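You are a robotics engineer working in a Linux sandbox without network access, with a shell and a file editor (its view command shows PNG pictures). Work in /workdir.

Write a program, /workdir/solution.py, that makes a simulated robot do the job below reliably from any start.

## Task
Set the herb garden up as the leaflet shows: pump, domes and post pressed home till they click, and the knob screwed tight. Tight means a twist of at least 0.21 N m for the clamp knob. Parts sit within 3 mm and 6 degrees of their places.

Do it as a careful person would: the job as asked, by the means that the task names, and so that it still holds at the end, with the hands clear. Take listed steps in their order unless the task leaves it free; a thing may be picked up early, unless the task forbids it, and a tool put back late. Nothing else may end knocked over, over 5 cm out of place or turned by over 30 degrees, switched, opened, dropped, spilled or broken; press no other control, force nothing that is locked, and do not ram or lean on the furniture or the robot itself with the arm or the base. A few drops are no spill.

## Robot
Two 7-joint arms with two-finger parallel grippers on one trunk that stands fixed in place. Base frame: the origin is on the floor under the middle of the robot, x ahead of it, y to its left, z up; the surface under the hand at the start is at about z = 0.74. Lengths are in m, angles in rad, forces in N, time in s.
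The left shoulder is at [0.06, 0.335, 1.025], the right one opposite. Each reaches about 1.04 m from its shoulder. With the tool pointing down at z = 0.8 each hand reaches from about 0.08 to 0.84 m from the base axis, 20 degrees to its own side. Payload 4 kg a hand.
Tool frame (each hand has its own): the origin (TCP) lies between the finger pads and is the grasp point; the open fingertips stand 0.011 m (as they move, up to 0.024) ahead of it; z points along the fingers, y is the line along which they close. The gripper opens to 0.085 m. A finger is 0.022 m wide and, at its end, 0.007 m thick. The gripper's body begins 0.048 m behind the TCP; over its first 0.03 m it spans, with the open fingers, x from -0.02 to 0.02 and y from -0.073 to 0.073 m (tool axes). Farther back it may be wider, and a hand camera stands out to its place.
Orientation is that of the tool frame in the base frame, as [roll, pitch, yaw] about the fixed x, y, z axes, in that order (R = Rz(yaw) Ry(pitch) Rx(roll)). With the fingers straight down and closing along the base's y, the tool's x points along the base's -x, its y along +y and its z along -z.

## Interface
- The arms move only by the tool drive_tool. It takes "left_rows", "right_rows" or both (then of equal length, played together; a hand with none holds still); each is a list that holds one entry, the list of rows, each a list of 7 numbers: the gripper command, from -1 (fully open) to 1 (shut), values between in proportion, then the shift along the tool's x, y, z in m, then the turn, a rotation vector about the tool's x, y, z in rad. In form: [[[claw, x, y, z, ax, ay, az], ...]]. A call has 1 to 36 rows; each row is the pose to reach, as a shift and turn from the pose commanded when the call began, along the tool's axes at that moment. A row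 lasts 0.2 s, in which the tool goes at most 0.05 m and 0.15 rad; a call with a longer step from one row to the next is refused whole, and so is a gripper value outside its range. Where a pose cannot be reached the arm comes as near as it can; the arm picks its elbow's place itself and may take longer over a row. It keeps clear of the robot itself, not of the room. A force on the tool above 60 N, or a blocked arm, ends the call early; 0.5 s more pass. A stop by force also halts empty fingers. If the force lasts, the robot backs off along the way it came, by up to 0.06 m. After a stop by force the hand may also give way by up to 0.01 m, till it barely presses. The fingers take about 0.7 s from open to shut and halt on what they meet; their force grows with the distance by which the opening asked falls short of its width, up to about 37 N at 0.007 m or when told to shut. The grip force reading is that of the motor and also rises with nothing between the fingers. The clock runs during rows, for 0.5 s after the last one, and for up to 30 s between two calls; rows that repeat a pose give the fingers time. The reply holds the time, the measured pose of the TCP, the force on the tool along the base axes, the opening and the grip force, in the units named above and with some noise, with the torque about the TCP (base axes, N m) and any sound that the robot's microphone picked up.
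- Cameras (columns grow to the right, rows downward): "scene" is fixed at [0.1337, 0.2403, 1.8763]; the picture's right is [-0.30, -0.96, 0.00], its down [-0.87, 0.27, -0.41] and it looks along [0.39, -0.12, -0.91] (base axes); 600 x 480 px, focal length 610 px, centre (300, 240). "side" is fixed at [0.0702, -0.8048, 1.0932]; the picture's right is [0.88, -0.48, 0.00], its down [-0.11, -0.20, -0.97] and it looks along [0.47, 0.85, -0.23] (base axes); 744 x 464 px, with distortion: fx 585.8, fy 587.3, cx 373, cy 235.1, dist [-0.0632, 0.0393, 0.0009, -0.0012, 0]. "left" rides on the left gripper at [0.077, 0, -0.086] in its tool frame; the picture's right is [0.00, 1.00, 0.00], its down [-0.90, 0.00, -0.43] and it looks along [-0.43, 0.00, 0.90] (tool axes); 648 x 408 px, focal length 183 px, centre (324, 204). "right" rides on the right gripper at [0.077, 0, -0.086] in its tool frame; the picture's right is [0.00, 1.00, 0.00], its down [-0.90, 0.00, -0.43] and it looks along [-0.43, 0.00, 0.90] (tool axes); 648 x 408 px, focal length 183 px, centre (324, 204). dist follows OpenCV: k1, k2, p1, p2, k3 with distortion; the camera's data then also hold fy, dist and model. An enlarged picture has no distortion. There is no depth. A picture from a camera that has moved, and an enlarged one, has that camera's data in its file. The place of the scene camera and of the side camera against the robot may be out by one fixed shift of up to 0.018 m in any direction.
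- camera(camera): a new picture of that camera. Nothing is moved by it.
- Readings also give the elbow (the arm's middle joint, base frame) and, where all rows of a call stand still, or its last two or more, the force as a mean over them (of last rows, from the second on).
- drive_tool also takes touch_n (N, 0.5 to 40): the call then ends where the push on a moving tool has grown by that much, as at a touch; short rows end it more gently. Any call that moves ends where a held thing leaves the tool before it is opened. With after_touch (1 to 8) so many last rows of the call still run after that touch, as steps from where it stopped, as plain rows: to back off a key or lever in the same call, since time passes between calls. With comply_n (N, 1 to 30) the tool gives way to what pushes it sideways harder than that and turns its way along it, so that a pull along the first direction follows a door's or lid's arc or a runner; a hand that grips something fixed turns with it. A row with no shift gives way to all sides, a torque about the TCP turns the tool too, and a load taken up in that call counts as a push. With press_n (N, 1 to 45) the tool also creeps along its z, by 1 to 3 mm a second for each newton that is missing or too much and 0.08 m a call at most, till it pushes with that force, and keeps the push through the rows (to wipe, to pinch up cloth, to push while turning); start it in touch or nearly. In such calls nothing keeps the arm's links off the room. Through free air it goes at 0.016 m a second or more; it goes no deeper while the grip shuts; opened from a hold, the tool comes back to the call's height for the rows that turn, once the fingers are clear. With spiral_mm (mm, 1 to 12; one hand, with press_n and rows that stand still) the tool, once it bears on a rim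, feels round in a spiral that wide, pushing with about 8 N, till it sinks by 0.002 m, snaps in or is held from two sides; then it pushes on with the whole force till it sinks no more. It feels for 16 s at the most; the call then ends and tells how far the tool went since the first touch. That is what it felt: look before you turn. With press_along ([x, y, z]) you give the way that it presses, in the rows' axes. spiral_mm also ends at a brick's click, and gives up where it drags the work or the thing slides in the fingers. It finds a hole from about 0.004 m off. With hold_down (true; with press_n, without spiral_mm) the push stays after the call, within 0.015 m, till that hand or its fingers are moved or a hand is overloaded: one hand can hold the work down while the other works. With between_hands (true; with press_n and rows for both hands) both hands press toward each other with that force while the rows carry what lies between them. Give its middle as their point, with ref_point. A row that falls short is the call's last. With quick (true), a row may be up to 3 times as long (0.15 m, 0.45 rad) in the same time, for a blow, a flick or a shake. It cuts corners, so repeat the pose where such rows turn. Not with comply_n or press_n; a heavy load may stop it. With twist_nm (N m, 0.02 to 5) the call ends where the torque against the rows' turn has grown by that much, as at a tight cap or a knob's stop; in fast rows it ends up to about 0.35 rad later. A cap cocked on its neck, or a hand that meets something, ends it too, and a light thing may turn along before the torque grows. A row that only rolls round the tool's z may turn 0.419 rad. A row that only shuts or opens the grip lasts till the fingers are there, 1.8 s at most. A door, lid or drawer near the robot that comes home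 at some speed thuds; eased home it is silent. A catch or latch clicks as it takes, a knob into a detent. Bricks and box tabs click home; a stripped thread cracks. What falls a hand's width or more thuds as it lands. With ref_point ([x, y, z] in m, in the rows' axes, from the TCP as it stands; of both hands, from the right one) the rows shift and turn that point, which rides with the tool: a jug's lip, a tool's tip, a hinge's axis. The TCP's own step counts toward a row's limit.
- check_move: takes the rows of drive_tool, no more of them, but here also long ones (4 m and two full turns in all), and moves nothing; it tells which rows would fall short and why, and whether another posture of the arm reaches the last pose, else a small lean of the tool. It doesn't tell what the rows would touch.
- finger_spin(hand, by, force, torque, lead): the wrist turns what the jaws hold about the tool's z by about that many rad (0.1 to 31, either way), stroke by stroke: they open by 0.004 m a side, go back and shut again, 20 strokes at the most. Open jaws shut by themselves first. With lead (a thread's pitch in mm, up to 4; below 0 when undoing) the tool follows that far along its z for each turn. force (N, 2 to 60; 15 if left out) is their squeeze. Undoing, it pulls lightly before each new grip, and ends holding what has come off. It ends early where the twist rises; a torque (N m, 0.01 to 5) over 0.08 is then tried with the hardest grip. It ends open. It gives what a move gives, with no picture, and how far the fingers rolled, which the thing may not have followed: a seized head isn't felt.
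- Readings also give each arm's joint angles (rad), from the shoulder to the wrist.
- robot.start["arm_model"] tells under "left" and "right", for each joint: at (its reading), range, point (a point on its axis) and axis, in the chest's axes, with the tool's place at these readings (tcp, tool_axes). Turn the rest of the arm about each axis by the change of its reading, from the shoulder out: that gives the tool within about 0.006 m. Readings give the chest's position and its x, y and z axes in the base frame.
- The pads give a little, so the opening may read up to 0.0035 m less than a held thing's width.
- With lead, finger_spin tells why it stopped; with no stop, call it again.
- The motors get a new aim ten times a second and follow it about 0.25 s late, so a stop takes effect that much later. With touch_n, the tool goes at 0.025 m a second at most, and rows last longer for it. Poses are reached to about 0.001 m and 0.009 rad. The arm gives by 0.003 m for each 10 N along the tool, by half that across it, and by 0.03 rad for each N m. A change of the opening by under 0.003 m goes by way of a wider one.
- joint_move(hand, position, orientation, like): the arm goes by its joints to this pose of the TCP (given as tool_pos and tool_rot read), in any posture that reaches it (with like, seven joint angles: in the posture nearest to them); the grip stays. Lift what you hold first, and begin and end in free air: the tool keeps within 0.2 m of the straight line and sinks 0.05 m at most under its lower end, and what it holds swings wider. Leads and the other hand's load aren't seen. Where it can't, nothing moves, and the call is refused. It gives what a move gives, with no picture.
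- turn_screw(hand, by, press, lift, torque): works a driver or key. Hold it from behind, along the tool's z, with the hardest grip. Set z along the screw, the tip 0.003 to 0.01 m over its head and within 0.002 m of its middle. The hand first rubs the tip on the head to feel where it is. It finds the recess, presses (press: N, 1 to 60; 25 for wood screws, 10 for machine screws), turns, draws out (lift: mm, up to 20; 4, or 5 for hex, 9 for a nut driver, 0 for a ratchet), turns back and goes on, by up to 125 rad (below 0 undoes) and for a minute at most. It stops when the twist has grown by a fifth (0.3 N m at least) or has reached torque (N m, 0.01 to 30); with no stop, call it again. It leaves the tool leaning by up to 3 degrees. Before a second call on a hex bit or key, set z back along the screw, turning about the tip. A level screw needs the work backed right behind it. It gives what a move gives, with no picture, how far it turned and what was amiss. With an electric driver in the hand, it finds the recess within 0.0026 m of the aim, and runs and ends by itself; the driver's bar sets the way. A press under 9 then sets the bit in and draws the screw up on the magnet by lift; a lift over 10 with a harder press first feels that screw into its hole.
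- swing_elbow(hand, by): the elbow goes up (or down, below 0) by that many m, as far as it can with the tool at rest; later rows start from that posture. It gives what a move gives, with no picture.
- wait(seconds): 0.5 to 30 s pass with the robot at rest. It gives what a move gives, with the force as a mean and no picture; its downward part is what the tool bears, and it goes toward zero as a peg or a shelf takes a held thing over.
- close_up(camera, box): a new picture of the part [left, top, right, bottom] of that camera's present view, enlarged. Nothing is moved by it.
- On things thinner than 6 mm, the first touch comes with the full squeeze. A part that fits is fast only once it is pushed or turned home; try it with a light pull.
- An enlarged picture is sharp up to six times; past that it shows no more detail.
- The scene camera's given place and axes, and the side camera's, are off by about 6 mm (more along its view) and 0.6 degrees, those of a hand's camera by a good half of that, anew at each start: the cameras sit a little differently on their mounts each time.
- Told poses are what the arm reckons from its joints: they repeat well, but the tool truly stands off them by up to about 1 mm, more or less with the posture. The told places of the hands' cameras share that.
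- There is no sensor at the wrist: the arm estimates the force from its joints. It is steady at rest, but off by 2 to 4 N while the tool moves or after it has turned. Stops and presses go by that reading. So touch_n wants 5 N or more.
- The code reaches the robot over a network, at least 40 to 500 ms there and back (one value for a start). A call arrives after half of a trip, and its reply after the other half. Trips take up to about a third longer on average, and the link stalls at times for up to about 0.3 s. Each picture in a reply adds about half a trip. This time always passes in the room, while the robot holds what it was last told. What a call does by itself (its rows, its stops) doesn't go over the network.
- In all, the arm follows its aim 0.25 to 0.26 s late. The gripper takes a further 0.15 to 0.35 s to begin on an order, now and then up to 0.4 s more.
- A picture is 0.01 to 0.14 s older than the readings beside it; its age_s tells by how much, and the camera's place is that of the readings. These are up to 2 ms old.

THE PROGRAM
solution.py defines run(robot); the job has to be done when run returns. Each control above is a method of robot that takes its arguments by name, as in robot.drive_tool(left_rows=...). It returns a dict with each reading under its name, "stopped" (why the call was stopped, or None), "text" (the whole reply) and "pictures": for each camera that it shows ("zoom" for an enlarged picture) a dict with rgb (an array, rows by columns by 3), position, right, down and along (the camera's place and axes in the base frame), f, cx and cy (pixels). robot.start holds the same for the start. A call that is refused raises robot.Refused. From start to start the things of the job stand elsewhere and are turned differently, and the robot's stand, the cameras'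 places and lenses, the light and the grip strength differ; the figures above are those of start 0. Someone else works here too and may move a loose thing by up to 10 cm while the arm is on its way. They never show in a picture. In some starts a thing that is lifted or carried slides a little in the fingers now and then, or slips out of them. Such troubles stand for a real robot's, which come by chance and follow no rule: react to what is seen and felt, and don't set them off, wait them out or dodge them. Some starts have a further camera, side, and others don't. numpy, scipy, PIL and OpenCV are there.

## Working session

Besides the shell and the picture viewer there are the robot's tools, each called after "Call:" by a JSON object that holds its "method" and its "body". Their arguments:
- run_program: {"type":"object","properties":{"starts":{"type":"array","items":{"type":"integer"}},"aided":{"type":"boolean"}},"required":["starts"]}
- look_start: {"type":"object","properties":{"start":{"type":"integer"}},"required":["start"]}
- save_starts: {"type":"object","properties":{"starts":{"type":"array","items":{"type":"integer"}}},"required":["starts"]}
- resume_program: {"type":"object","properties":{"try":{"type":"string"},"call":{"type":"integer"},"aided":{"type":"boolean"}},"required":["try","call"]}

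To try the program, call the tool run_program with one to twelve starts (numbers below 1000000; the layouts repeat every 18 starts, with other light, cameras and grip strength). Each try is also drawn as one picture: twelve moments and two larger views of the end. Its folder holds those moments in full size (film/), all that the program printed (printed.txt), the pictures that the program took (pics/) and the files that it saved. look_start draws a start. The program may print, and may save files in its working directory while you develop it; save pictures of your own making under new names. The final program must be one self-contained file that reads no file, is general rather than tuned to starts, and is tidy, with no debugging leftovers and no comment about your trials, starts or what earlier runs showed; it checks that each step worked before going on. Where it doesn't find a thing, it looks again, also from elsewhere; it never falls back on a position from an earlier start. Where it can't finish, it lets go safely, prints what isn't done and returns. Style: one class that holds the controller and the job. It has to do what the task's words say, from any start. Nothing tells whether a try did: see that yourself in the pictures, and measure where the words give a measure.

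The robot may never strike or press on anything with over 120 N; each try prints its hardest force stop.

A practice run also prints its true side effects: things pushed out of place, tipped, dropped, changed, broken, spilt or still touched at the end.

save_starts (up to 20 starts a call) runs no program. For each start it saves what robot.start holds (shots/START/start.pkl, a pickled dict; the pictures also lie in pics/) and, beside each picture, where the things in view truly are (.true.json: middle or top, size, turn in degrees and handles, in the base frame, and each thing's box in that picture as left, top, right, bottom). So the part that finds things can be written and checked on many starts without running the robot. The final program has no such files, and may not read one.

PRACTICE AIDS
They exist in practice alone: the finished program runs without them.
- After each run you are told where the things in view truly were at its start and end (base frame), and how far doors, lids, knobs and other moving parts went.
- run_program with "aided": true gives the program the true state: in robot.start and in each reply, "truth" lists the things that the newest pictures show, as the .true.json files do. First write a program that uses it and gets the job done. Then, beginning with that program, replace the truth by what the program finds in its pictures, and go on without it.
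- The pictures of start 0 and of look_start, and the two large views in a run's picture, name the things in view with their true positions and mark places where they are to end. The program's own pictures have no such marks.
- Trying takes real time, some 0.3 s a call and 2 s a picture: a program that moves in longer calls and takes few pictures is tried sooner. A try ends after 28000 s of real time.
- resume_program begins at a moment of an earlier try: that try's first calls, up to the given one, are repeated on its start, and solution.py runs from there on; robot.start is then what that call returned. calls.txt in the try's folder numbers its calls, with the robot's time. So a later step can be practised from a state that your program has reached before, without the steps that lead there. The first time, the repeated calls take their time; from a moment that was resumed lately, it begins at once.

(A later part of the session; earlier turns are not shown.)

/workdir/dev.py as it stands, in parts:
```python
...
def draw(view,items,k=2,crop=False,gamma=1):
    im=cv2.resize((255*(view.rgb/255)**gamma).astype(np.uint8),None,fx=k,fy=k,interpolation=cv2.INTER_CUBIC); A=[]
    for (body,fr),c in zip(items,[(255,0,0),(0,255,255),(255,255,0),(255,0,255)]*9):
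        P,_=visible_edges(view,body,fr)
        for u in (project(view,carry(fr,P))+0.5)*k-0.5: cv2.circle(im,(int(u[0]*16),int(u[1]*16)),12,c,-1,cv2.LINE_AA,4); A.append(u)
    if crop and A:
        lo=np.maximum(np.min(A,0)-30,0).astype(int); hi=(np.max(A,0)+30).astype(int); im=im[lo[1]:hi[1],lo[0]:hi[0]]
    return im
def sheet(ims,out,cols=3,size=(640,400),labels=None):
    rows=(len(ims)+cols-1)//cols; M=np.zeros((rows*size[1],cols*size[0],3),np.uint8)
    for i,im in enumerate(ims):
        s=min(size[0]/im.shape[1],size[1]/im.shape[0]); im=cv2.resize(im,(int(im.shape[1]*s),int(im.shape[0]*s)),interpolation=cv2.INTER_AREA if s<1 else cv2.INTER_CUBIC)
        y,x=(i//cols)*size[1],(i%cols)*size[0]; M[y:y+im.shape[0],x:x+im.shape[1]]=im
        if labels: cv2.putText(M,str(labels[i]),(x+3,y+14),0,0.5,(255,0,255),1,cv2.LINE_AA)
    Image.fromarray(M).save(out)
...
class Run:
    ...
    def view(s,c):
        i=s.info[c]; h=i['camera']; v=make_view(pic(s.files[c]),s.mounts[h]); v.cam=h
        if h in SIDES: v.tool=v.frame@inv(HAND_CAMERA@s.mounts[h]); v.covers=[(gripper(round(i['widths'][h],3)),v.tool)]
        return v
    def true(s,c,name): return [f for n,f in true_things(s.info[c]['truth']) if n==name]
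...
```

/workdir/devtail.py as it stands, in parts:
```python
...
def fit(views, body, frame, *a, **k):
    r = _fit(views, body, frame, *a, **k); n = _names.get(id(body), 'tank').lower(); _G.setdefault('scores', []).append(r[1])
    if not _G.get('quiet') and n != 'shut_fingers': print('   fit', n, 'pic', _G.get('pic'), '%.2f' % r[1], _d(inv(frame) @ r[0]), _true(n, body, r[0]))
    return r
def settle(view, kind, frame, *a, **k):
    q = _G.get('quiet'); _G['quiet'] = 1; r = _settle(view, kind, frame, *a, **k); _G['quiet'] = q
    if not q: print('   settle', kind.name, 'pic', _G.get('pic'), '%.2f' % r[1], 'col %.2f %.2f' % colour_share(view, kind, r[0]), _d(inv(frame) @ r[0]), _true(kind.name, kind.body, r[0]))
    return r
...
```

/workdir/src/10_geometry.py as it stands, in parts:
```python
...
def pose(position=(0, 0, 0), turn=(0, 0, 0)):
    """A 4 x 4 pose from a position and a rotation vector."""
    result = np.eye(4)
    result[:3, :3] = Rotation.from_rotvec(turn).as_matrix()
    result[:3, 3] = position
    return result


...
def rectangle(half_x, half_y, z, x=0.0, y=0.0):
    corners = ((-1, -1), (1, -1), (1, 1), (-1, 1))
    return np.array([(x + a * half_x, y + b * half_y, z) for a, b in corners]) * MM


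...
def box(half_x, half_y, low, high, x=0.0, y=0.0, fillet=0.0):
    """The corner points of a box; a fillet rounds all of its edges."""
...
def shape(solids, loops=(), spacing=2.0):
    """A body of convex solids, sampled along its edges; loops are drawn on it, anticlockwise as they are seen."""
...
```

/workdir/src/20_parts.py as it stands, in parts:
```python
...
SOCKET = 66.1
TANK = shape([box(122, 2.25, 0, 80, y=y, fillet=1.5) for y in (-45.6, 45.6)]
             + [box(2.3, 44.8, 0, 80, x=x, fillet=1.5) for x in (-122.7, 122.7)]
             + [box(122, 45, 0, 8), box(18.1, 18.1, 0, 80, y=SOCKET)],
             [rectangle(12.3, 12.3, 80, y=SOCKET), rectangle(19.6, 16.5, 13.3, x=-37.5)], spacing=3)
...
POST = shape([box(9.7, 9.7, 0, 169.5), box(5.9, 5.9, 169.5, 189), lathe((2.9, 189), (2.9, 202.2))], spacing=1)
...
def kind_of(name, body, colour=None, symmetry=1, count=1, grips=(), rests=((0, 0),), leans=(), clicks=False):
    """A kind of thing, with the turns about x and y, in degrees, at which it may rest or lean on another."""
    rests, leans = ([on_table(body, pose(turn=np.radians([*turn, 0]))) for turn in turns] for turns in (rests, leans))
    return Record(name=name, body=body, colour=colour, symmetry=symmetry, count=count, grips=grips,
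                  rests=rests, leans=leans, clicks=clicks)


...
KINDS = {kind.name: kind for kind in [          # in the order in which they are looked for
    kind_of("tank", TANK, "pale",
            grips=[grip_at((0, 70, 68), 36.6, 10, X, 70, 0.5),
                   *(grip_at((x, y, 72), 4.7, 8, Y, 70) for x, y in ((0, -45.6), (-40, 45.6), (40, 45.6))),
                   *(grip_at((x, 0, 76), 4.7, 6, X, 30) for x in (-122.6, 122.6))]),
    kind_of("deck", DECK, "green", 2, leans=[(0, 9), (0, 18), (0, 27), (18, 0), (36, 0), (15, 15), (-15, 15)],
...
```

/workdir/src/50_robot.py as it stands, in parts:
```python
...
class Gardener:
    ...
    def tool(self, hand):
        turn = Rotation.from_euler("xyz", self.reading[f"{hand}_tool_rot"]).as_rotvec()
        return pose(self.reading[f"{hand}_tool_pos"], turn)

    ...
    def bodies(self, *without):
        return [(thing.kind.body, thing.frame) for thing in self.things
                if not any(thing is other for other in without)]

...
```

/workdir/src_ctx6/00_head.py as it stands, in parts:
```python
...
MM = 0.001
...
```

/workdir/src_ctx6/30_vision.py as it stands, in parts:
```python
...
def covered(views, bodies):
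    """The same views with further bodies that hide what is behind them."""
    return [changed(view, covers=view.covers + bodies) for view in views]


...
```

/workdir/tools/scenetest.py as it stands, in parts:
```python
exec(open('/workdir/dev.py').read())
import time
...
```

Call:
{"method": "run_program", "body": {"starts": [36,37,38,39,40,41,42,43,44,45,46,47], "aided": true}}

```text
start 36: the program ran to its end; ended at 874 s after 312 calls; force stops 0; side effects: none; picture: runs/028_start36/film.png
truly, at the start (base frame, m): herb garden tank middle [0.664, 0.054, 0.78], turned -110.0 degrees; planting deck middle [0.439, 0.265, 0.746], turned -105.0 degrees; net basket middle [0.426, -0.295, 0.765], turned 106.0 degrees; basil seed plug middle [0.716, -0.123, 0.769], turned -72.0 degrees; net basket middle [0.499, -0.051, 0.765], turned -159.0 degrees; basil seed plug middle [0.661, -0.217, 0.769], turned 20.0 degrees; net basket middle [0.393, -0.089, 0.765], turned 159.0 degrees; basil seed plug middle [0.744, -0.195, 0.769], turned -84.0 degrees; grow light hood middle [0.79, 0.466, 0.75], turned 12.0 degrees; water pump middle [0.622, 0.377, 0.755], turned 40.0 degrees; grow dome middle [0.563, -0.15, 0.76], turned 59.0 degrees; grow dome middle [0.448, 0.039, 0.76], turned 65.0 degrees; grow dome middle [0.875, -0.186, 0.76], turned 180.0 degrees; lamp post middle [0.705, 0.262, 0.847], turned -91.0 degrees; clamp knob middle [0.798, -0.122, 0.75], turned -91.0 degrees
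truly, at the end (base frame, m): herb garden tank middle [0.583, 0.084, 0.78], turned -111.0 degrees; planting deck middle [0.566, 0.091, 0.814], turned -110.0 degrees; net basket middle [0.54, 0.02, 0.809], turned 131.0 degrees; basil seed plug middle [0.594, 0.162, 0.817], turned -33.0 degrees; net basket middle [0.593, 0.161, 0.809], turned -180.0 degrees; basil seed plug middle [0.541, 0.02, 0.817], turned 46.0 degrees; net basket middle [0.566, 0.09, 0.809], turned -161.0 degrees; basil seed plug middle [0.566, 0.091, 0.817], turned -29.0 degrees; grow light hood middle [0.594, 0.08, 0.965], turned -111.0 degrees; water pump middle [0.579, 0.126, 0.763], turned 70.0 degrees; grow dome middle [0.566, 0.09, 0.843], turned 38.0 degrees; grow dome middle [0.593, 0.161, 0.843], turned 89.0 degrees; grow dome middle [0.54, 0.02, 0.843], turned 130.0 degrees; lamp post middle [0.628, 0.067, 0.887], turned -110.0 degrees; clamp knob middle [0.628, 0.068, 0.985], turned -137.0 degrees

start 37: the program ran to its end; ended at 1439 s after 473 calls; force stops 0; side effects: none; picture: runs/028_start37/film.png
truly, at the start (base frame, m): herb garden tank middle [0.732, 0.104, 0.78], turned 74.0 degrees; planting deck middle [0.418, 0.284, 0.746], turned -115.0 degrees; net basket middle [0.632, -0.254, 0.765], turned -133.0 degrees; basil seed plug middle [0.536, 0.122, 0.769], turned 164.0 degrees; net basket middle [0.373, -0.036, 0.765], turned -47.0 degrees; basil seed plug middle [0.873, -0.329, 0.769], turned -135.0 degrees; net basket middle [0.749, -0.233, 0.765], turned -175.0 degrees; basil seed plug middle [0.669, -0.144, 0.769], turned -57.0 degrees; grow light hood middle [0.692, 0.419, 0.75], turned -79.0 degrees; water pump middle [0.574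, 0.004, 0.755], turned -105.0 degrees; grow dome middle [0.579, -0.082, 0.76], turned 18.0 degrees; grow dome middle [0.781, -0.38, 0.76], turned 117.0 degrees; grow dome middle [0.493, -0.271, 0.76], turned 7.0 degrees; lamp post middle [0.822, 0.344, 0.847], turned -93.0 degrees; clamp knob middle [0.719, -0.086, 0.75], turned 0.0 degrees; packing block middle [0.822, 0.344, 0.757], turned -93.0 degrees
truly, at the end (base frame, m): herb garden tank middle [0.669, 0.108, 0.78], turned 84.0 degrees; planting deck middle [0.688, 0.105, 0.814], turned -96.0 degrees; net basket middle [0.68, 0.03, 0.809], turned -111.0 degrees; basil seed plug middle [0.696, 0.179, 0.817], turned 128.0 degrees; net basket middle [0.697, 0.179, 0.809], turned -84.0 degrees; basil seed plug middle [0.681, 0.03, 0.817], turned -126.0 degrees; net basket middle [0.689, 0.104, 0.809], turned -156.0 degrees; basil seed plug middle [0.688, 0.104, 0.817], turned -63.0 degrees; grow light hood middle [0.657, 0.109, 0.965], turned 84.0 degrees; water pump middle [0.683, 0.068, 0.763], turned -97.0 degrees; grow dome middle [0.697, 0.179, 0.843], turned 34.0 degrees; grow dome middle [0.68, 0.03, 0.843], turned 101.0 degrees; grow dome middle [0.689, 0.104, 0.843], turned 16.0 degrees; lamp post middle [0.622, 0.113, 0.887], turned -96.0 degrees; clamp knob middle [0.622, 0.113, 0.985], turned -68.0 degrees

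start 38: the program ran to its end; ended at 1112 s after 381 calls; force stops 0; side effects: none; picture: runs/028_start38/film.png
truly, at the start (base frame, m): herb garden tank middle [0.715, 0.24, 0.78], turned -92.0 degrees; planting deck middle [0.476, 0.422, 0.746], turned 94.0 degrees; net basket middle [0.705, -0.244, 0.765], turned 32.0 degrees; basil seed plug middle [0.512, 0.203, 0.769], turned 106.0 degrees; net basket middle [0.494, 0.106, 0.765], turned 159.0 degrees; basil seed plug middle [0.82, -0.022, 0.769], turned -59.0 degrees; net basket middle [0.521, -0.254, 0.765], turned -136.0 degrees; basil seed plug middle [0.481, -0.016, 0.769], turned 90.0 degrees; grow light hood middle [0.744, 0.538, 0.75], turned -84.0 degrees; water pump middle [0.593, 0.151, 0.755], turned 39.0 degrees; grow dome middle [0.671, -0.066, 0.76], turned -173.0 degrees; grow dome middle [0.694, 0.052, 0.76], turned 10.0 degrees; grow dome middle [0.733, -0.155, 0.76], turned 15.0 degrees; lamp post middle [0.88, 0.441, 0.847], turned -58.0 degrees; clamp knob middle [0.834, 0.222, 0.75], turned -34.0 degrees
truly, at the end (base frame, m): herb garden tank middle [0.628, 0.242, 0.78], turned -92.0 degrees; planting deck middle [0.61, 0.242, 0.814], turned 88.0 degrees; net basket middle [0.61, 0.243, 0.809], turned 104.0 degrees; basil seed plug middle [0.612, 0.318, 0.817], turned 118.0 degrees; net basket middle [0.613, 0.318, 0.809], turned 172.0 degrees; basil seed plug middle [0.61, 0.243, 0.817], turned -10.0 degrees; net basket middle [0.607, 0.168, 0.809], turned -150.0 degrees; basil seed plug middle [0.607, 0.168, 0.817], turned 133.0 degrees; grow light hood middle [0.64, 0.241, 0.965], turned -92.0 degrees; water pump middle [0.611, 0.28, 0.763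], turned 88.0 degrees; grow dome middle [0.61, 0.243, 0.843], turned -175.0 degrees; grow dome middle [0.613, 0.318, 0.843], turned 52.0 degrees; grow dome middle [0.607, 0.168, 0.843], turned 82.0 degrees; lamp post middle [0.676, 0.24, 0.887], turned 178.0 degrees; clamp knob middle [0.676, 0.24, 0.985], turned -6.0 degrees

start 39: the program ran to its end; ended at 1051 s after 353 calls; force stops 0; side effects: none; picture: runs/028_start39/film.png
truly, at the start (base frame, m): herb garden tank middle [0.716, 0.056, 0.78], turned -99.0 degrees; planting deck middle [0.511, 0.417, 0.746], turned -88.0 degrees; net basket middle [0.688, -0.133, 0.765], turned -110.0 degrees; basil seed plug middle [0.776, -0.128, 0.769], turned -82.0 degrees; net basket middle [0.649, -0.258, 0.765], turned -47.0 degrees; basil seed plug middle [0.559, -0.238, 0.769], turned -64.0 degrees; net basket middle [0.695, -0.411, 0.765], turned 40.0 degrees; basil seed plug middle [0.492, -0.426, 0.769], turned 66.0 degrees; grow light hood middle [0.655, 0.379, 0.75], turned -85.0 degrees; water pump middle [0.393, -0.104, 0.755], turned -159.0 degrees; grow dome middle [0.776, -0.221, 0.76], turned -168.0 degrees; grow dome middle [0.575, -0.148, 0.76], turned -95.0 degrees; grow dome middle [0.369, -0.233, 0.76], turned 102.0 degrees; lamp post middle [0.797, 0.27, 0.847], turned -86.0 degrees; clamp knob middle [0.572, 0.166, 0.75], turned 77.0 degrees
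truly, at the end (base frame, m): herb garden tank middle [0.58, 0.08, 0.78], turned -99.0 degrees; planting deck middle [0.564, 0.084, 0.814], turned -99.0 degrees; net basket middle [0.576, 0.158, 0.809], turned -89.0 degrees; basil seed plug middle [0.577, 0.158, 0.817], turned -77.0 degrees; net basket middle [0.563, 0.083, 0.809], turned 17.0 degrees; basil seed plug middle [0.564, 0.084, 0.817], turned -19.0 degrees; net basket middle [0.553, 0.01, 0.809], turned 92.0 degrees; basil seed plug middle [0.553, 0.01, 0.817], turned 57.0 degrees; grow light hood middle [0.592, 0.079, 0.965], turned -101.0 degrees; water pump middle [0.568, 0.12, 0.763], turned -99.0 degrees; grow dome middle [0.576, 0.158, 0.843], turned 176.0 degrees; grow dome middle [0.563, 0.083, 0.843], turned -77.0 degrees; grow dome middle [0.553, 0.01, 0.843], turned -177.0 degrees; lamp post middle [0.628, 0.073, 0.887], turned -99.0 degrees; clamp knob middle [0.628, 0.073, 0.985], turned 38.0 degrees

start 40: the program ran to its end; ended at 986 s after 332 calls; force stops 0; side effects: none; picture: runs/028_start40/film.png
truly, at the start (base frame, m): herb garden tank middle [0.721, 0.081, 0.78], turned -83.0 degrees; planting deck middle [0.494, 0.424, 0.746], turned 83.0 degrees; net basket middle [0.571, -0.081, 0.765], turned 51.0 degrees; basil seed plug middle [0.721, -0.219, 0.769], turned -113.0 degrees; net basket middle [0.4, -0.235, 0.765], turned -59.0 degrees; basil seed plug middle [0.485, -0.266, 0.769], turned -157.0 degrees; net basket middle [0.772, -0.346, 0.765], turned -14.0 degrees; basil seed plug middle [0.913, -0.213, 0.769], turned 77.0 degrees; grow light hood middle [0.695, 0.447, 0.75], turned -109.0 degrees; water pump middle [0.526, 0.118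, 0.755], turned 94.0 degrees; grow dome middle [0.444, 0.128, 0.76], turned 174.0 degrees; grow dome middle [0.466, -0.121, 0.76], turned -38.0 degrees; grow dome middle [0.782, -0.106, 0.76], turned -39.0 degrees; lamp post middle [0.802, 0.273, 0.847], turned -96.0 degrees; clamp knob middle [0.535, 0.215, 0.75], turned 137.0 degrees
truly, at the end (base frame, m): herb garden tank middle [0.578, 0.058, 0.78], turned -83.0 degrees; planting deck middle [0.561, 0.057, 0.814], turned 97.0 degrees; net basket middle [0.552, 0.131, 0.809], turned 56.0 degrees; basil seed plug middle [0.562, 0.056, 0.817], turned -70.0 degrees; net basket middle [0.56, 0.057, 0.809], turned -12.0 degrees; basil seed plug middle [0.57, -0.017, 0.817], turned -105.0 degrees; net basket middle [0.571, -0.018, 0.809], turned 24.0 degrees; basil seed plug middle [0.554, 0.131, 0.817], turned 85.0 degrees; grow light hood middle [0.59, 0.059, 0.965], turned -82.0 degrees; water pump middle [0.555, 0.093, 0.763], turned 97.0 degrees; grow dome middle [0.552, 0.131, 0.843], turned 151.0 degrees; grow dome middle [0.571, -0.018, 0.843], turned 15.0 degrees; grow dome middle [0.56, 0.057, 0.843], turned -37.0 degrees; lamp post middle [0.626, 0.064, 0.887], turned -82.0 degrees; clamp knob middle [0.625, 0.064, 0.985], turned -105.0 degrees

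start 41: the program ran to its end; ended at 962 s after 335 calls; force stops 0; side effects: none; picture: runs/028_start41/film.png
truly, at the start (base frame, m): herb garden tank middle [0.739, 0.143, 0.78], turned -89.0 degrees; planting deck middle [0.45, 0.421, 0.746], turned 147.0 degrees; net basket middle [0.824, -0.057, 0.765], turned 83.0 degrees; basil seed plug middle [0.46, 0.221, 0.769], turned -60.0 degrees; net basket middle [0.595, -0.051, 0.765], turned -124.0 degrees; basil seed plug middle [0.51, 0.044, 0.769], turned 149.0 degrees; net basket middle [0.422, -0.17, 0.765], turned 163.0 degrees; basil seed plug middle [0.723, -0.184, 0.769], turned 152.0 degrees; grow light hood middle [0.759, 0.483, 0.75], turned -112.0 degrees; water pump middle [0.622, 0.143, 0.755], turned -115.0 degrees; grow dome middle [0.64, -0.245, 0.76], turned -137.0 degrees; grow dome middle [0.766, -0.292, 0.76], turned -38.0 degrees; grow dome middle [0.874, -0.201, 0.76], turned 67.0 degrees; lamp post middle [0.864, 0.276, 0.847], turned -82.0 degrees; clamp knob middle [0.655, -0.122, 0.75], turned 8.0 degrees
truly, at the end (base frame, m): herb garden tank middle [0.613, 0.145, 0.78], turned -89.0 degrees; planting deck middle [0.595, 0.145, 0.814], turned 91.0 degrees; net basket middle [0.596, 0.145, 0.809], turned 99.0 degrees; basil seed plug middle [0.596, 0.219, 0.817], turned -44.0 degrees; net basket middle [0.595, 0.22, 0.809], turned -169.0 degrees; basil seed plug middle [0.596, 0.145, 0.817], turned 179.0 degrees; net basket middle [0.597, 0.071, 0.809], turned -151.0 degrees; basil seed plug middle [0.597, 0.072, 0.817], turned -161.0 degrees; grow light hood middle [0.625, 0.145, 0.965], turned -88.0 degrees; water pump middle [0.594, 0.182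, 0.763], turned -89.0 degrees; grow dome middle [0.596, 0.145, 0.843], turned -121.0 degrees; grow dome middle [0.597, 0.071, 0.843], turned -53.0 degrees; grow dome middle [0.595, 0.22, 0.843], turned 98.0 degrees; lamp post middle [0.66, 0.146, 0.887], turned -89.0 degrees; clamp knob middle [0.66, 0.146, 0.985], turned 16.0 degrees

start 42: the program ran to its end; ended at 963 s after 328 calls; force stops 0; side effects: none; picture: runs/028_start42/film.png
truly, at the start (base frame, m): herb garden tank middle [0.666, 0.111, 0.78], turned -88.0 degrees; planting deck middle [0.385, 0.286, 0.746], turned 162.0 degrees; net basket middle [0.505, 0.158, 0.765], turned 105.0 degrees; basil seed plug middle [0.472, -0.159, 0.769], turned 167.0 degrees; net basket middle [0.503, 0.04, 0.765], turned 2.0 degrees; basil seed plug middle [0.375, -0.254, 0.769], turned -60.0 degrees; net basket middle [0.592, -0.283, 0.765], turned 94.0 degrees; basil seed plug middle [0.651, -0.117, 0.769], turned 90.0 degrees; grow light hood middle [0.488, 0.519, 0.75], turned -50.0 degrees; water pump middle [0.467, -0.046, 0.755], turned -63.0 degrees; grow dome middle [0.768, -0.27, 0.76], turned 56.0 degrees; grow dome middle [0.746, -0.092, 0.76], turned 29.0 degrees; grow dome middle [0.567, -0.13, 0.76], turned -177.0 degrees; lamp post middle [0.734, 0.335, 0.847], turned -119.0 degrees; clamp knob middle [0.388, 0.12, 0.75], turned 175.0 degrees
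truly, at the end (base frame, m): herb garden tank middle [0.601, 0.111, 0.78], turned -87.0 degrees; planting deck middle [0.584, 0.11, 0.814], turned 93.0 degrees; net basket middle [0.58, 0.185, 0.809], turned 108.0 degrees; basil seed plug middle [0.585, 0.109, 0.817], turned -161.0 degrees; net basket middle [0.584, 0.11, 0.809], turned 6.0 degrees; basil seed plug middle [0.59, 0.035, 0.817], turned 32.0 degrees; net basket middle [0.589, 0.035, 0.809], turned 138.0 degrees; basil seed plug middle [0.58, 0.185, 0.817], turned 79.0 degrees; grow light hood middle [0.613, 0.111, 0.965], turned -86.0 degrees; water pump middle [0.581, 0.147, 0.763], turned -86.0 degrees; grow dome middle [0.589, 0.035, 0.843], turned 71.0 degrees; grow dome middle [0.58, 0.185, 0.843], turned 32.0 degrees; grow dome middle [0.584, 0.11, 0.843], turned -144.0 degrees; lamp post middle [0.649, 0.114, 0.887], turned -86.0 degrees; clamp knob middle [0.649, 0.114, 0.985], turned 129.0 degrees

start 43: the program ran to its end; ended at 1122 s after 378 calls; force stops 0; side effects: none; picture: runs/028_start43/film.png
truly, at the start (base frame, m): herb garden tank middle [0.637, 0.171, 0.78], turned -90.0 degrees; planting deck middle [0.428, 0.459, 0.746], turned 33.0 degrees; net basket middle [0.758, -0.057, 0.765], turned 88.0 degrees; basil seed plug middle [0.424, -0.115, 0.769], turned -60.0 degrees; net basket middle [0.576, -0.347, 0.765], turned -176.0 degrees; basil seed plug middle [0.666, 0.003, 0.769], turned 78.0 degrees; net basket middle [0.509, -0.117, 0.765], turned 64.0 degrees; basil seed plug middle [0.598, -0.17, 0.769], turned -169.0 degrees; grow light hood middle [0.637, 0.442, 0.75], turned -83.0 degrees; water pump middle [0.419, 0.162, 0.755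], turned -23.0 degrees; grow dome middle [0.758, 0.2, 0.76], turned 117.0 degrees; grow dome middle [0.511, 0.112, 0.76], turned 49.0 degrees; grow dome middle [0.795, -0.179, 0.76], turned -77.0 degrees; lamp post middle [0.776, 0.365, 0.847], turned -90.0 degrees; clamp knob middle [0.501, 0.188, 0.75], turned -139.0 degrees; packing block middle [0.776, 0.365, 0.757], turned -90.0 degrees
truly, at the end (base frame, m): herb garden tank middle [0.62, 0.174, 0.78], turned -90.0 degrees; planting deck middle [0.603, 0.174, 0.814], turned 90.0 degrees; net basket middle [0.604, 0.249, 0.809], turned 133.0 degrees; basil seed plug middle [0.603, 0.174, 0.817], turned -31.0 degrees; net basket middle [0.603, 0.099, 0.809], turned -116.0 degrees; basil seed plug middle [0.604, 0.249, 0.817], turned 106.0 degrees; net basket middle [0.602, 0.174, 0.809], turned 101.0 degrees; basil seed plug middle [0.604, 0.099, 0.817], turned -109.0 degrees; grow light hood middle [0.632, 0.174, 0.965], turned -91.0 degrees; water pump middle [0.602, 0.211, 0.763], turned 90.0 degrees; grow dome middle [0.604, 0.249, 0.843], turned 71.0 degrees; grow dome middle [0.603, 0.099, 0.843], turned 65.0 degrees; grow dome middle [0.602, 0.174, 0.843], turned -53.0 degrees; lamp post middle [0.668, 0.173, 0.887], turned -90.0 degrees; clamp knob middle [0.668, 0.173, 0.985], turned 171.0 degrees

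start 44: the program ran to its end; ended at 953 s after 332 calls; force stops 0; side effects: none; picture: runs/028_start44/film.png
truly, at the start (base frame, m): herb garden tank middle [0.643, 0.183, 0.78], turned -89.0 degrees; planting deck middle [0.408, 0.422, 0.746], turned -83.0 degrees; net basket middle [0.512, -0.298, 0.765], turned 104.0 degrees; basil seed plug middle [0.593, -0.319, 0.769], turned 54.0 degrees; net basket middle [0.705, -0.06, 0.765], turned 91.0 degrees; basil seed plug middle [0.745, 0.048, 0.769], turned 85.0 degrees; net basket middle [0.53, 0.116, 0.765], turned -9.0 degrees; basil seed plug middle [0.56, -0.193, 0.769], turned -96.0 degrees; grow light hood middle [0.629, 0.494, 0.75], turned -88.0 degrees; water pump middle [0.625, 0.345, 0.755], turned -19.0 degrees; grow dome middle [0.63, -0.244, 0.76], turned -91.0 degrees; grow dome middle [0.556, -0.043, 0.76], turned 106.0 degrees; grow dome middle [0.716, -0.181, 0.76], turned 128.0 degrees; lamp post middle [0.735, 0.36, 0.847], turned -90.0 degrees; clamp knob middle [0.537, 0.257, 0.75], turned -132.0 degrees; packing block middle [0.735, 0.36, 0.757], turned -90.0 degrees
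truly, at the end (base frame, m): herb garden tank middle [0.635, 0.225, 0.78], turned -88.0 degrees; planting deck middle [0.617, 0.225, 0.814], turned -88.0 degrees; net basket middle [0.619, 0.15, 0.809], turned 91.0 degrees; basil seed plug middle [0.619, 0.151, 0.817], turned 71.0 degrees; net basket middle [0.617, 0.224, 0.809], turned 123.0 degrees; basil seed plug middle [0.614, 0.299, 0.817], turned 86.0 degrees; net basket middle [0.615, 0.299, 0.809], turned -38.0 degrees; basil seed plug middle [0.617, 0.224, 0.817], turned -93.0 degrees; grow light hood middle [0.647, 0.225, 0.965], turned -89.0 degrees; water pump middle [0.616, 0.262, 0.763], turned -88.0 degrees; grow dome middle [0.619, 0.15, 0.843], turned -44.0 degrees; grow dome middle [0.615, 0.299, 0.843], turned 87.0 degrees; grow dome middle [0.617, 0.224, 0.843], turned -170.0 degrees; lamp post middle [0.683, 0.226, 0.887], turned -88.0 degrees; clamp knob middle [0.683, 0.226, 0.985], turned 85.0 degrees

start 45: the program ran to its end; ended at 884 s after 336 calls; force stops 0; side effects: none; picture: runs/028_start45/film.png
truly, at the start (base frame, m): herb garden tank middle [0.749, 0.232, 0.78], turned 94.0 degrees; planting deck middle [0.422, 0.569, 0.746], turned -3.0 degrees; net basket middle [0.615, 0.273, 0.765], turned -117.0 degrees; basil seed plug middle [0.495, 0.302, 0.769], turned 146.0 degrees; net basket middle [0.424, 0.172, 0.765], turned 169.0 degrees; basil seed plug middle [0.463, 0.019, 0.769], turned 105.0 degrees; net basket middle [0.556, 0.161, 0.765], turned -16.0 degrees; basil seed plug middle [0.528, 0.037, 0.769], turned 11.0 degrees; grow light hood middle [0.661, 0.57, 0.75], turned -87.0 degrees; water pump middle [0.496, 0.382, 0.755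], turned 143.0 degrees; grow dome middle [0.63, -0.143, 0.76], turned 119.0 degrees; grow dome middle [0.664, -0.033, 0.76], turned -17.0 degrees; grow dome middle [0.63, 0.072, 0.76], turned 177.0 degrees; lamp post middle [0.801, 0.477, 0.847], turned -81.0 degrees; clamp knob middle [0.582, 0.409, 0.75], turned -50.0 degrees; packing block middle [0.801, 0.477, 0.757], turned -81.0 degrees
truly, at the end (base frame, m): herb garden tank middle [0.696, 0.231, 0.78], turned 100.0 degrees; planting deck middle [0.714, 0.234, 0.814], turned -80.0 degrees; net basket middle [0.702, 0.307, 0.809], turned -167.0 degrees; basil seed plug middle [0.702, 0.306, 0.817], turned 156.0 degrees; net basket middle [0.715, 0.233, 0.809], turned -136.0 degrees; basil seed plug middle [0.728, 0.159, 0.817], turned 96.0 degrees; net basket middle [0.727, 0.159, 0.809], turned 8.0 degrees; basil seed plug middle [0.715, 0.233, 0.817], turned 66.0 degrees; grow light hood middle [0.684, 0.229, 0.965], turned 100.0 degrees; water pump middle [0.72, 0.197, 0.763], turned 100.0 degrees; grow dome middle [0.727, 0.159, 0.843], turned 144.0 degrees; grow dome middle [0.715, 0.233, 0.843], turned -37.0 degrees; grow dome middle [0.702, 0.307, 0.843], turned 156.0 degrees; lamp post middle [0.649, 0.223, 0.887], turned -80.0 degrees; clamp knob middle [0.649, 0.223, 0.985], turned -95.0 degrees

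start 46: the program ran to its end; ended at 972 s after 355 calls; force stops 0; side effects: none; picture: runs/028_start46/film.png
truly, at the start (base frame, m): herb garden tank middle [0.74, 0.117, 0.78], turned -89.0 degrees; planting deck middle [0.45, 0.298, 0.746], turned 7.0 degrees; net basket middle [0.582, 0.1, 0.765], turned 125.0 degrees; basil seed plug middle [0.686, -0.064, 0.769], turned 133.0 degrees; net basket middle [0.755, -0.297, 0.765], turned -34.0 degrees; basil seed plug middle [0.848, -0.191, 0.769], turned -17.0 degrees; net basket middle [0.485, 0.13, 0.765], turned 164.0 degrees; basil seed plug middle [0.519, -0.21, 0.769], turned 68.0 degrees; grow light hood middle [0.706, 0.397, 0.75], turned -90.0 degrees; water pump middle [0.618, 0.192, 0.755], turned 94.0 degrees; grow dome middle [0.563, -0.021, 0.76], turned 89.0 degrees; grow dome middle [0.815, -0.085, 0.76], turned 155.0 degrees; grow dome middle [0.432, -0.243, 0.76], turned -78.0 degrees; lamp post middle [0.893, 0.221, 0.847], turned -70.0 degrees; clamp knob middle [0.681, -0.297, 0.75], turned -129.0 degrees
truly, at the end (base frame, m): herb garden tank middle [0.606, 0.138, 0.78], turned -88.0 degrees; planting deck middle [0.589, 0.137, 0.814], turned 92.0 degrees; net basket middle [0.589, 0.136, 0.809], turned 81.0 degrees; basil seed plug middle [0.588, 0.211, 0.817], turned 119.0 degrees; net basket middle [0.591, 0.062, 0.809], turned -1.0 degrees; basil seed plug middle [0.59, 0.136, 0.817], turned -1.0 degrees; net basket middle [0.587, 0.212, 0.809], turned -179.0 degrees; basil seed plug middle [0.591, 0.062, 0.817], turned 85.0 degrees; grow light hood middle [0.618, 0.139, 0.965], turned -90.0 degrees; water pump middle [0.587, 0.175, 0.763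], turned 92.0 degrees; grow dome middle [0.587, 0.212, 0.843], turned 61.0 degrees; grow dome middle [0.589, 0.136, 0.843], turned -175.0 degrees; grow dome middle [0.591, 0.062, 0.843], turned -16.0 degrees; lamp post middle [0.654, 0.14, 0.887], turned -179.0 degrees; clamp knob middle [0.654, 0.14, 0.985], turned -82.0 degrees

start 47: the program ran to its end; ended at 986 s after 338 calls; force stops 0; side effects: none; picture: runs/028_start47/film.png
truly, at the start (base frame, m): herb garden tank middle [0.759, 0.15, 0.78], turned -79.0 degrees; planting deck middle [0.463, 0.487, 0.746], turned -100.0 degrees; net basket middle [0.571, 0.335, 0.765], turned -80.0 degrees; basil seed plug middle [0.512, 0.144, 0.769], turned -152.0 degrees; net basket middle [0.408, 0.121, 0.765], turned -137.0 degrees; basil seed plug middle [0.806, -0.046, 0.769], turned -25.0 degrees; net basket middle [0.619, 0.138, 0.765], turned -168.0 degrees; basil seed plug middle [0.616, -0.207, 0.769], turned -177.0 degrees; grow light hood middle [0.744, 0.57, 0.75], turned -88.0 degrees; water pump middle [0.717, 0.357, 0.755], turned 82.0 degrees; grow dome middle [0.704, -0.126, 0.76], turned -88.0 degrees; grow dome middle [0.585, 0.023, 0.76], turned -98.0 degrees; grow dome middle [0.504, 0.004, 0.76], turned -62.0 degrees; lamp post middle [0.839, 0.471, 0.847], turned -87.0 degrees; clamp knob middle [0.524, -0.127, 0.75], turned 112.0 degrees
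truly, at the end (base frame, m): herb garden tank middle [0.619, 0.156, 0.78], turned -76.0 degrees; planting deck middle [0.602, 0.152, 0.814], turned -76.0 degrees; net basket middle [0.584, 0.224, 0.809], turned -92.0 degrees; basil seed plug middle [0.585, 0.225, 0.817], turned -92.0 degrees; net basket middle [0.621, 0.08, 0.809], turned -77.0 degrees; basil seed plug middle [0.604, 0.152, 0.817], turned -25.0 degrees; net basket middle [0.603, 0.152, 0.809], turned 177.0 degrees; basil seed plug middle [0.623, 0.08, 0.817], turned -162.0 degrees; grow light hood middle [0.63, 0.159, 0.965], turned -77.0 degrees; water pump middle [0.592, 0.187, 0.763], turned 104.0 degrees; grow dome middle [0.621, 0.08, 0.843], turned -88.0 degrees; grow dome middle [0.584, 0.224, 0.843], turned -84.0 degrees; grow dome middle [0.603, 0.152, 0.843], turned -92.0 degrees; lamp post middle [0.665, 0.168, 0.887], turned -75.0 degrees; clamp knob middle [0.665, 0.168, 0.985], turned 131.0 degrees
```

```bash
cd /workdir; python tools/sum.py 028 14; ls runs/028_start36; cat runs/028_start36/printed.txt | tail -3; python - <<'E'
import json,glob
for f in glob.glob('/workdir/runs/028_start36/*.json'): print(f, open(f).read()[:600])
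E
```

```text
== 028_start36 PU DE BA BA BA PL PL PL DO DO DO pull PO HO KN yaw-0.4 END left [] tight True cpu 88
== 028_start37 {dom@43 0.44 l90 e308} {dom@49 0.42 l90 e287} {dom@55 0.44 l90 e308} {dom@61 0.44 l90 e307} {dom@67 0.14 l90 e235} {dom@73 None} {dom@80 0.19 l90 e152} {dom@86 None} {dom@92 None} {dom@98 None} {dom@105 0.17 l90 e129} {dom@111 0.76 l0 e2} pull pull PU*6@ DE BA BA BA PL PL PL 
  #301 miss dome {dom@313 0.75 l0 e3} DO DO DO pull PO*2 HO KN yaw-1.9 yaw0.5 END left [] tight True cpu 141
== 028_start38 PU DE BA BA BA 
  #130 miss plug {plu@143 0.91 l0 e0} PL PL PL DO DO DO pull PO-FAIL#297*13 PO HO KN yaw-1.8 yaw0.7 END left [] tight True cpu 97
== 028_start39 PU DE BA BA BA PL PL PL DO 
  #207 miss dome {dom@219 0.82 l0 e3} DO DO (knob l0>0 t0>0) pull PO HO KN yaw-1.4 END left [] tight True cpu 103
== 028_start40 PU@ DE BA BA BA PL PL PL DO DO DO pull PO HO KN yaw-1.5 yaw0.3 END left [] tight True cpu 93
== 028_start41 PU DE BA BA BA PL PL PL DO DO DO pull PO HO KN yaw-1.4 yaw0.6 END left [] tight True cpu 89
== 028_start42 PU DE BA BA BA PL PL PL DO DO DO pull PO HO KN yaw-1.8 yaw0.0 END left [] tight True cpu 92
== 028_start43 PU DE BA BA BA PL PL PL 
  #187 dome SLIP dt 5.2 d [-60, 100, 140] <dome 801 -124 765 l119> {dom@199 0.71 l116 e2} none:dome (dome l116>90 t-12>-39) 
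  #208 right hand did not get through: no free way 
  #208 right hand did not get through: no free way <dome 502 -081 766 l90> {dom@231 0.78 l90 e2} (dome l90>0 t-50>40) DO DO DO pull PO HO KN yaw-0.7 END left [] tight True cpu 117
== 028_start44 PU DE BA BA BA PL PL PL DO DO 
  #221 miss dome {dom@233 0.76 l0 e2} DO pull PO HO KN yaw-0.5 END left [] tight True cpu 98
== 028_start45 pull PU DE BA BA BA PL PL PL DO DO DO pull PO*3 HO KN yaw-1.5 yaw0.3 END left [] tight True cpu 89
== 028_start46 PU DE BA BA BA PL PL PL DO DO DO pull PO-FAIL#279*13 PO*5 ? HO KN yaw-1.3 END left [] tight True cpu 85
== 028_start47 pull PU@ DE BA BA BA PL PL PL 
  #191 miss dome {dom@204 0.82 l0 e3} DO DO DO pull PO*2 HO KN yaw-1.1 END left [] tight True cpu 103
calls.txt
dev.pkl
film
film.png
log.txt
pics
printed.txt
solution.py
```

```bash
cd /workdir; for s in 36 37 38 39 40 41 42 43 44 45 46 47; do echo "== $s"; grep -v '^ *#' runs/028_start$s/log.txt | grep -A1 "load post\|PLAN post\|PUSH post" | grep "load post\|PLAN post\|PUSH post\|settle tank" | sed 's/PLAN post \[[^]]*\]//; s/ to \[.*//; s/col [0-9.]* [0-9.]*//' | cut -c1-150; done
```

```text
== 36
   left grip [  0.   0. 158.] head -1>-21 tilt 12>12
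   load post pic 243 0.79/0.79 (0.4 0.6 -0.2|0.2 0.1 -0.1)  ERR(0.2 -1.4 -0.5 y-0.5 tilt0)
   settle tank pic 244 0.79  (-0.0 0.6 -0.0|0.0 0.0 0.0)  ERR(-0.3 -1.4 -0.0 y0.5 tilt0)
  PUSH post True click True off (0.0 0.5 -0.0|0.1 -0.2 0.1) #248 t570
== 37
   left grip [  0.   0. 158.] head -2>-7 tilt 25>25
   load post pic 386 0.81/0.81 (1.1 0.9 0.5|0.3 -0.3 0.0)  ERR(-0.4 -0.1 -0.1 y-0.6 tilt1)
   settle tank pic 387 0.76  (0.3 -0.1 0.0|0.0 0.0 0.2)  ERR(0.8 -2.1 -0.0 y-0.4 tilt0)
  PUSH post True click True off (1.8 1.1 0.3|0.2 -0.7 -0.2) #393 t1057
== 38
   left grip [  0.   0. 158.] head -147>88 tilt -50>-50
   load post pic 269 0.57/0.69 (5.5 -0.7 -0.4|-0.2 -0.4 -1.0)  ERR(-0.5 3.3 -0.7 y-1.3 tilt3)
   settle tank pic 270 0.88  (-0.1 0.4 0.0|0.0 0.0 -0.1)  ERR(-0.4 0.1 -0.0 y-0.3 tilt0)
  PUSH post False click False off (-2.1 1.7 34.4|0.2 -0.1 -0.0) #297 t754
   load post pic 300 0.68/0.76 (8.6 0.6 0.1|0.3 -4.2 0.7)  ERR(-0.6 1.6 -0.2 y-0.2 tilt3)
   settle tank pic 301 0.88  (-0.1 -0.4 0.0|0.0 0.0 -0.1)  ERR(-0.9 0.3 -0.0 y-0.4 tilt0)
  PUSH post True click True off (-1.3 1.5 0.1|0.3 -0.6 -0.0) #305 t774
== 39
   left grip [  0.   0. 158.] head 4>-9 tilt 25>25
   load post pic 293 0.81/0.81 (-0.4 0.1 -0.0|0.0 -0.1 0.1)  ERR(-0.1 -0.1 -0.2 y0.9 tilt0)
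   settle tank pic 294 0.70  (0.2 0.9 -0.0|0.0 0.0 0.2)  ERR(1.4 -0.3 -0.0 y0.2 tilt0)
  PUSH post True click True off (0.2 -0.4 0.2|-0.1 -0.4 0.1) #298 t779
== 40
   left grip [  0.   0. 158.] head -5>6 tilt 25>25
   load post pic 250 0.81/0.82 (-0.1 0.2 0.2|0.1 -0.0 -0.0)  ERR(0.1 0.0 -0.2 y0.3 tilt0)
   settle tank pic 251 0.76  (0.2 0.9 0.0|0.0 0.0 0.2)  ERR(1.1 0.8 -0.0 y-0.4 tilt0)
  PUSH post True click True off (1.1 -0.9 -0.5|-0.1 -0.5 0.1) #255 t652
== 41
   left grip [  0.   0. 158.] head 6>1 tilt 25>25
   load post pic 254 0.81/0.81 (0.4 -0.8 -0.4|-0.3 0.1 0.2)  ERR(0.1 0.2 -0.6 y0.3 tilt0)
   settle tank pic 255 0.72  (0.6 0.4 0.0|0.0 0.0 0.0)  ERR(0.8 -0.0 -0.0 y-0.1 tilt0)
  PUSH post True click True off (2.4 -0.7 0.0|-0.1 -0.9 -0.0) #259 t644
== 42
   left grip [  0.   0. 158.] head -28>3 tilt 12>12
   load post pic 247 0.81/0.81 (-0.0 0.8 -0.7|-0.2 0.0 -0.1)  ERR(0.1 0.3 -0.5 y-0.4 tilt0)
   settle tank pic 248 0.80  (0.0 0.5 0.0|0.0 0.0 0.0)  ERR(1.2 0.2 -0.0 y-0.3 tilt0)
  PUSH post True click True off (-1.1 -1.5 -0.1|-0.5 0.2 -0.1) #252 t637
== 43
   left grip [  0.   0. 158.] head -1>-1 tilt 25>25
   load post pic 318 0.82/0.82 (-0.0 0.1 -0.2|0.0 -0.2 0.3)  ERR(0.5 0.2 -0.9 y-0.6 tilt0)
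   settle tank pic 319 0.73  (0.5 0.6 0.0|0.0 0.0 0.2)  ERR(0.9 -0.5 -0.0 y-0.4 tilt0)
  PUSH post True click True off (0.1 -0.1 -0.4|-0.1 -0.2 0.0) #323 t845
== 44
   left grip [  0.   0. 158.] head 1>2 tilt 12>12
   load post pic 271 0.79/0.79 (-0.0 1.3 -0.5|0.4 0.0 -0.2)  ERR(-0.7 -0.1 -0.8 y-0.3 tilt0)
   settle tank pic 272 0.79  (-0.2 0.0 -0.0|0.0 0.0 -0.1)  ERR(-1.2 -0.6 -0.0 y-0.2 tilt0)
  PUSH post True click True off (0.3 1.0 -0.5|0.2 -0.1 -0.0) #276 t668
== 45
   left grip [  0.   0. 158.] head 9>10 tilt 25>25
   load post pic 251 0.80/0.79 (-1.1 1.3 0.4|0.4 0.4 0.1)  ERR(-0.6 -0.3 -0.4 y0.3 tilt1)
   settle tank pic 252 0.82  (-0.3 0.1 0.0|0.0 0.0 0.1)  ERR(0.4 -0.9 -0.0 y-0.3 tilt0)
  PUSH post True click True off (1.1 0.3 0.3|-0.2 -0.5 0.1) #260 t563
== 46
   left grip [  0.   0. 158.] head -159>92 tilt -50>-50
   load post pic 251 0.70/0.75 (-3.7 -0.2 -0.0|-0.1 2.5 0.2)  ERR(-0.6 0.5 -0.4 y-0.2 tilt0)
   settle tank pic 252 0.81  (1.1 -1.1 0.0|0.0 0.0 0.2)  ERR(-0.6 -2.5 -0.0 y0.0 tilt0)
  PUSH post False click False off (-2.8 2.5 34.5|0.4 0.0 0.3) #279 t646
   load post pic 282 0.69/0.72 (1.6 -0.7 0.3|-0.2 -0.4 0.9)  ERR(-0.3 -0.3 0.0 y0.8 tilt2)
   settle tank pic 283 0.86  (-0.4 0.0 0.0|0.0 0.0 0.1)  ERR(-0.6 -2.0 -0.0 y0.2 tilt0)
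  PUSH post True click True off (0.7 0.9 -0.0|0.0 -0.2 -0.2) #295 t677
== 47
   left grip [  0.   0. 158.] head 4>15 tilt 25>25
   load post pic 276 0.79/0.79 (0.0 0.2 -0.6|0.0 -0.0 0.4)  ERR(-0.9 0.2 0.2 y0.1 tilt0)
   settle tank pic 277 0.73  (0.6 -0.2 0.0|0.0 0.0 0.2)  ERR(-0.5 -0.8 -0.0 y-0.0 tilt0)
  PUSH post True click True off (2.8 -0.4 -0.0|-0.3 -0.9 -0.1) #283 t699
```

```bash
cd /workdir; cat > /tmp/a.py <<'E'
exec(open('/workdir/dev.py').read())
import re,time
A=[]; ims=[]
for d in sorted(glob.glob('runs/028_*')):
  R=Run(d[5:]); out=[]
  for l in open(d+'/log.txt'):
    a=re.match(r'\s*load (post) pic (\d+)',l)
    if not a: continue
    c=int(a[2]); I=R.info[c+1]
    V=[R.view(c),R.view(c+1)]; B=R.bodies(c+1); k=[n for n,_ in I['things']].index('tank'); body,f0=B.pop(k)
    V=covered(V,[(POST,V[0].tool@I['hold'])]+B); K=kind_of('tank',body); T=R.true(c+1,'tank')[0]
    S=pose((0,SOCKET*MM,.08)); e=lambda f:((f@S-T@S)[:2,3]/MM)
    f1=settle(V[:1],K,f0,.008,True)[0]; f2=settle(V,K,f0,.008,True)[0]
    rest=[(KINDS[n].body,f2@s) for n,s in I['built'][1:]]
    f3,s3=fit(covered(V[1:],rest),TANK,f2,(.002,.002,0,0,0,0))
    SOCK=shape([box(18.1,18.1,60,80,y=SOCKET)],[rectangle(12.3,12.3,80,y=SOCKET)],spacing=1)
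    f4,s4=fit(covered(V[1:],rest+[(TANK,f2)]),SOCK,f2,(.003,.003,0,0,0,0))
    print(d[5:],c,*[e(f).round(1) for f in (f0,f1,f2,f3,f4)],'%.2f %.2f'%(s3,s4)); A.append([e(f) for f in (f0,f1,f2,f3,f4)])
    if d[-2:] in ('37','46','45','38','47'): ims.append(draw(V[1],[(body,f2),(POST,V[0].tool@I['hold'])],k=2))
print(np.sqrt(np.mean(np.square(A),axis=(0,2))))
sheet(ims[:2]+ims[3:],'v/s.png',3,(560,352))
E
python /tmp/a.py
```

```text
028_start36 243 [-1.  -0.8] [-0.3 -1. ] [-0.3 -1. ] [-0.5 -0.9] [-0.5 -0.9] 0.83 0.79
028_start37 386 [ 0.9 -1.8] [ 0.9 -1.5] [ 1.  -1.8] [ 0.2 -0.7] [ 0.  -0.6] 0.77 0.79
028_start38 269 [-1.  -0.2] [-0.7 -0.2] [-0.6 -0.2] [-0.6 -0.3] [-0.6 -0.3] 0.87 0.83
028_start38 300 [-0.6 -0.2] [-1.1  0. ] [-1.1 -0.1] [-1.  -0.3] [-1.  -0.3] 0.88 0.83
028_start39 293 [ 0.3 -0.1] [1.3 0. ] [ 1.2 -0.2] [ 0.9 -0.4] [ 0.8 -0.4] 0.78 0.83
028_start40 250 [0.1 0.4] [1.  0.6] [1.  0.5] [0.7 0.3] [0.6 0.2] 0.80 0.87
028_start41 254 [0.2 0.5] [ 0.7 -0.1] [ 0.6 -0.1] [0.3 0. ] [0.3 0. ] 0.78 0.86
028_start42 247 [ 0.5 -0.1] [ 1. -0.] [ 1. -0.] [0.4 0.1] [0.6 0.1] 0.84 0.80
028_start43 318 [ 0.1 -0.6] [ 0.8 -0.8] [ 0.7 -0.8] [ 0.3 -0.7] [ 0.2 -0.7] 0.84 0.90
028_start44 271 [-1.4 -0.9] [-1.5 -0.8] [-1.3 -0.8] [-1.3 -0.8] [-1.1 -0.7] 0.80 0.74
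028_start45 251 [ 0.5 -0.2] [ 0.4 -0.6] [ 0.5 -0.7] [ 0.2 -0.3] [ 0.  -0.3] 0.83 0.88
028_start46 251 [ 0.3 -1.5] [-0.9 -2.9] [-0.8 -2.5] [-1.3 -1.8] [-1.2 -1.8] 0.80 0.89
028_start46 282 [-0.8 -2.5] [-0.7 -2.3] [-0.8 -1.9] [-1.3 -1.5] [-1.4 -1.5] 0.89 0.90
028_start47 276 [-0.5 -0.5] [-0.6 -0.8] [-0.6 -0.9] [-1.  -0.9] [-0.9 -0.9] 0.81 0.83
[0.8703 1.0421 0.9859 0.8087 0.7881]
```

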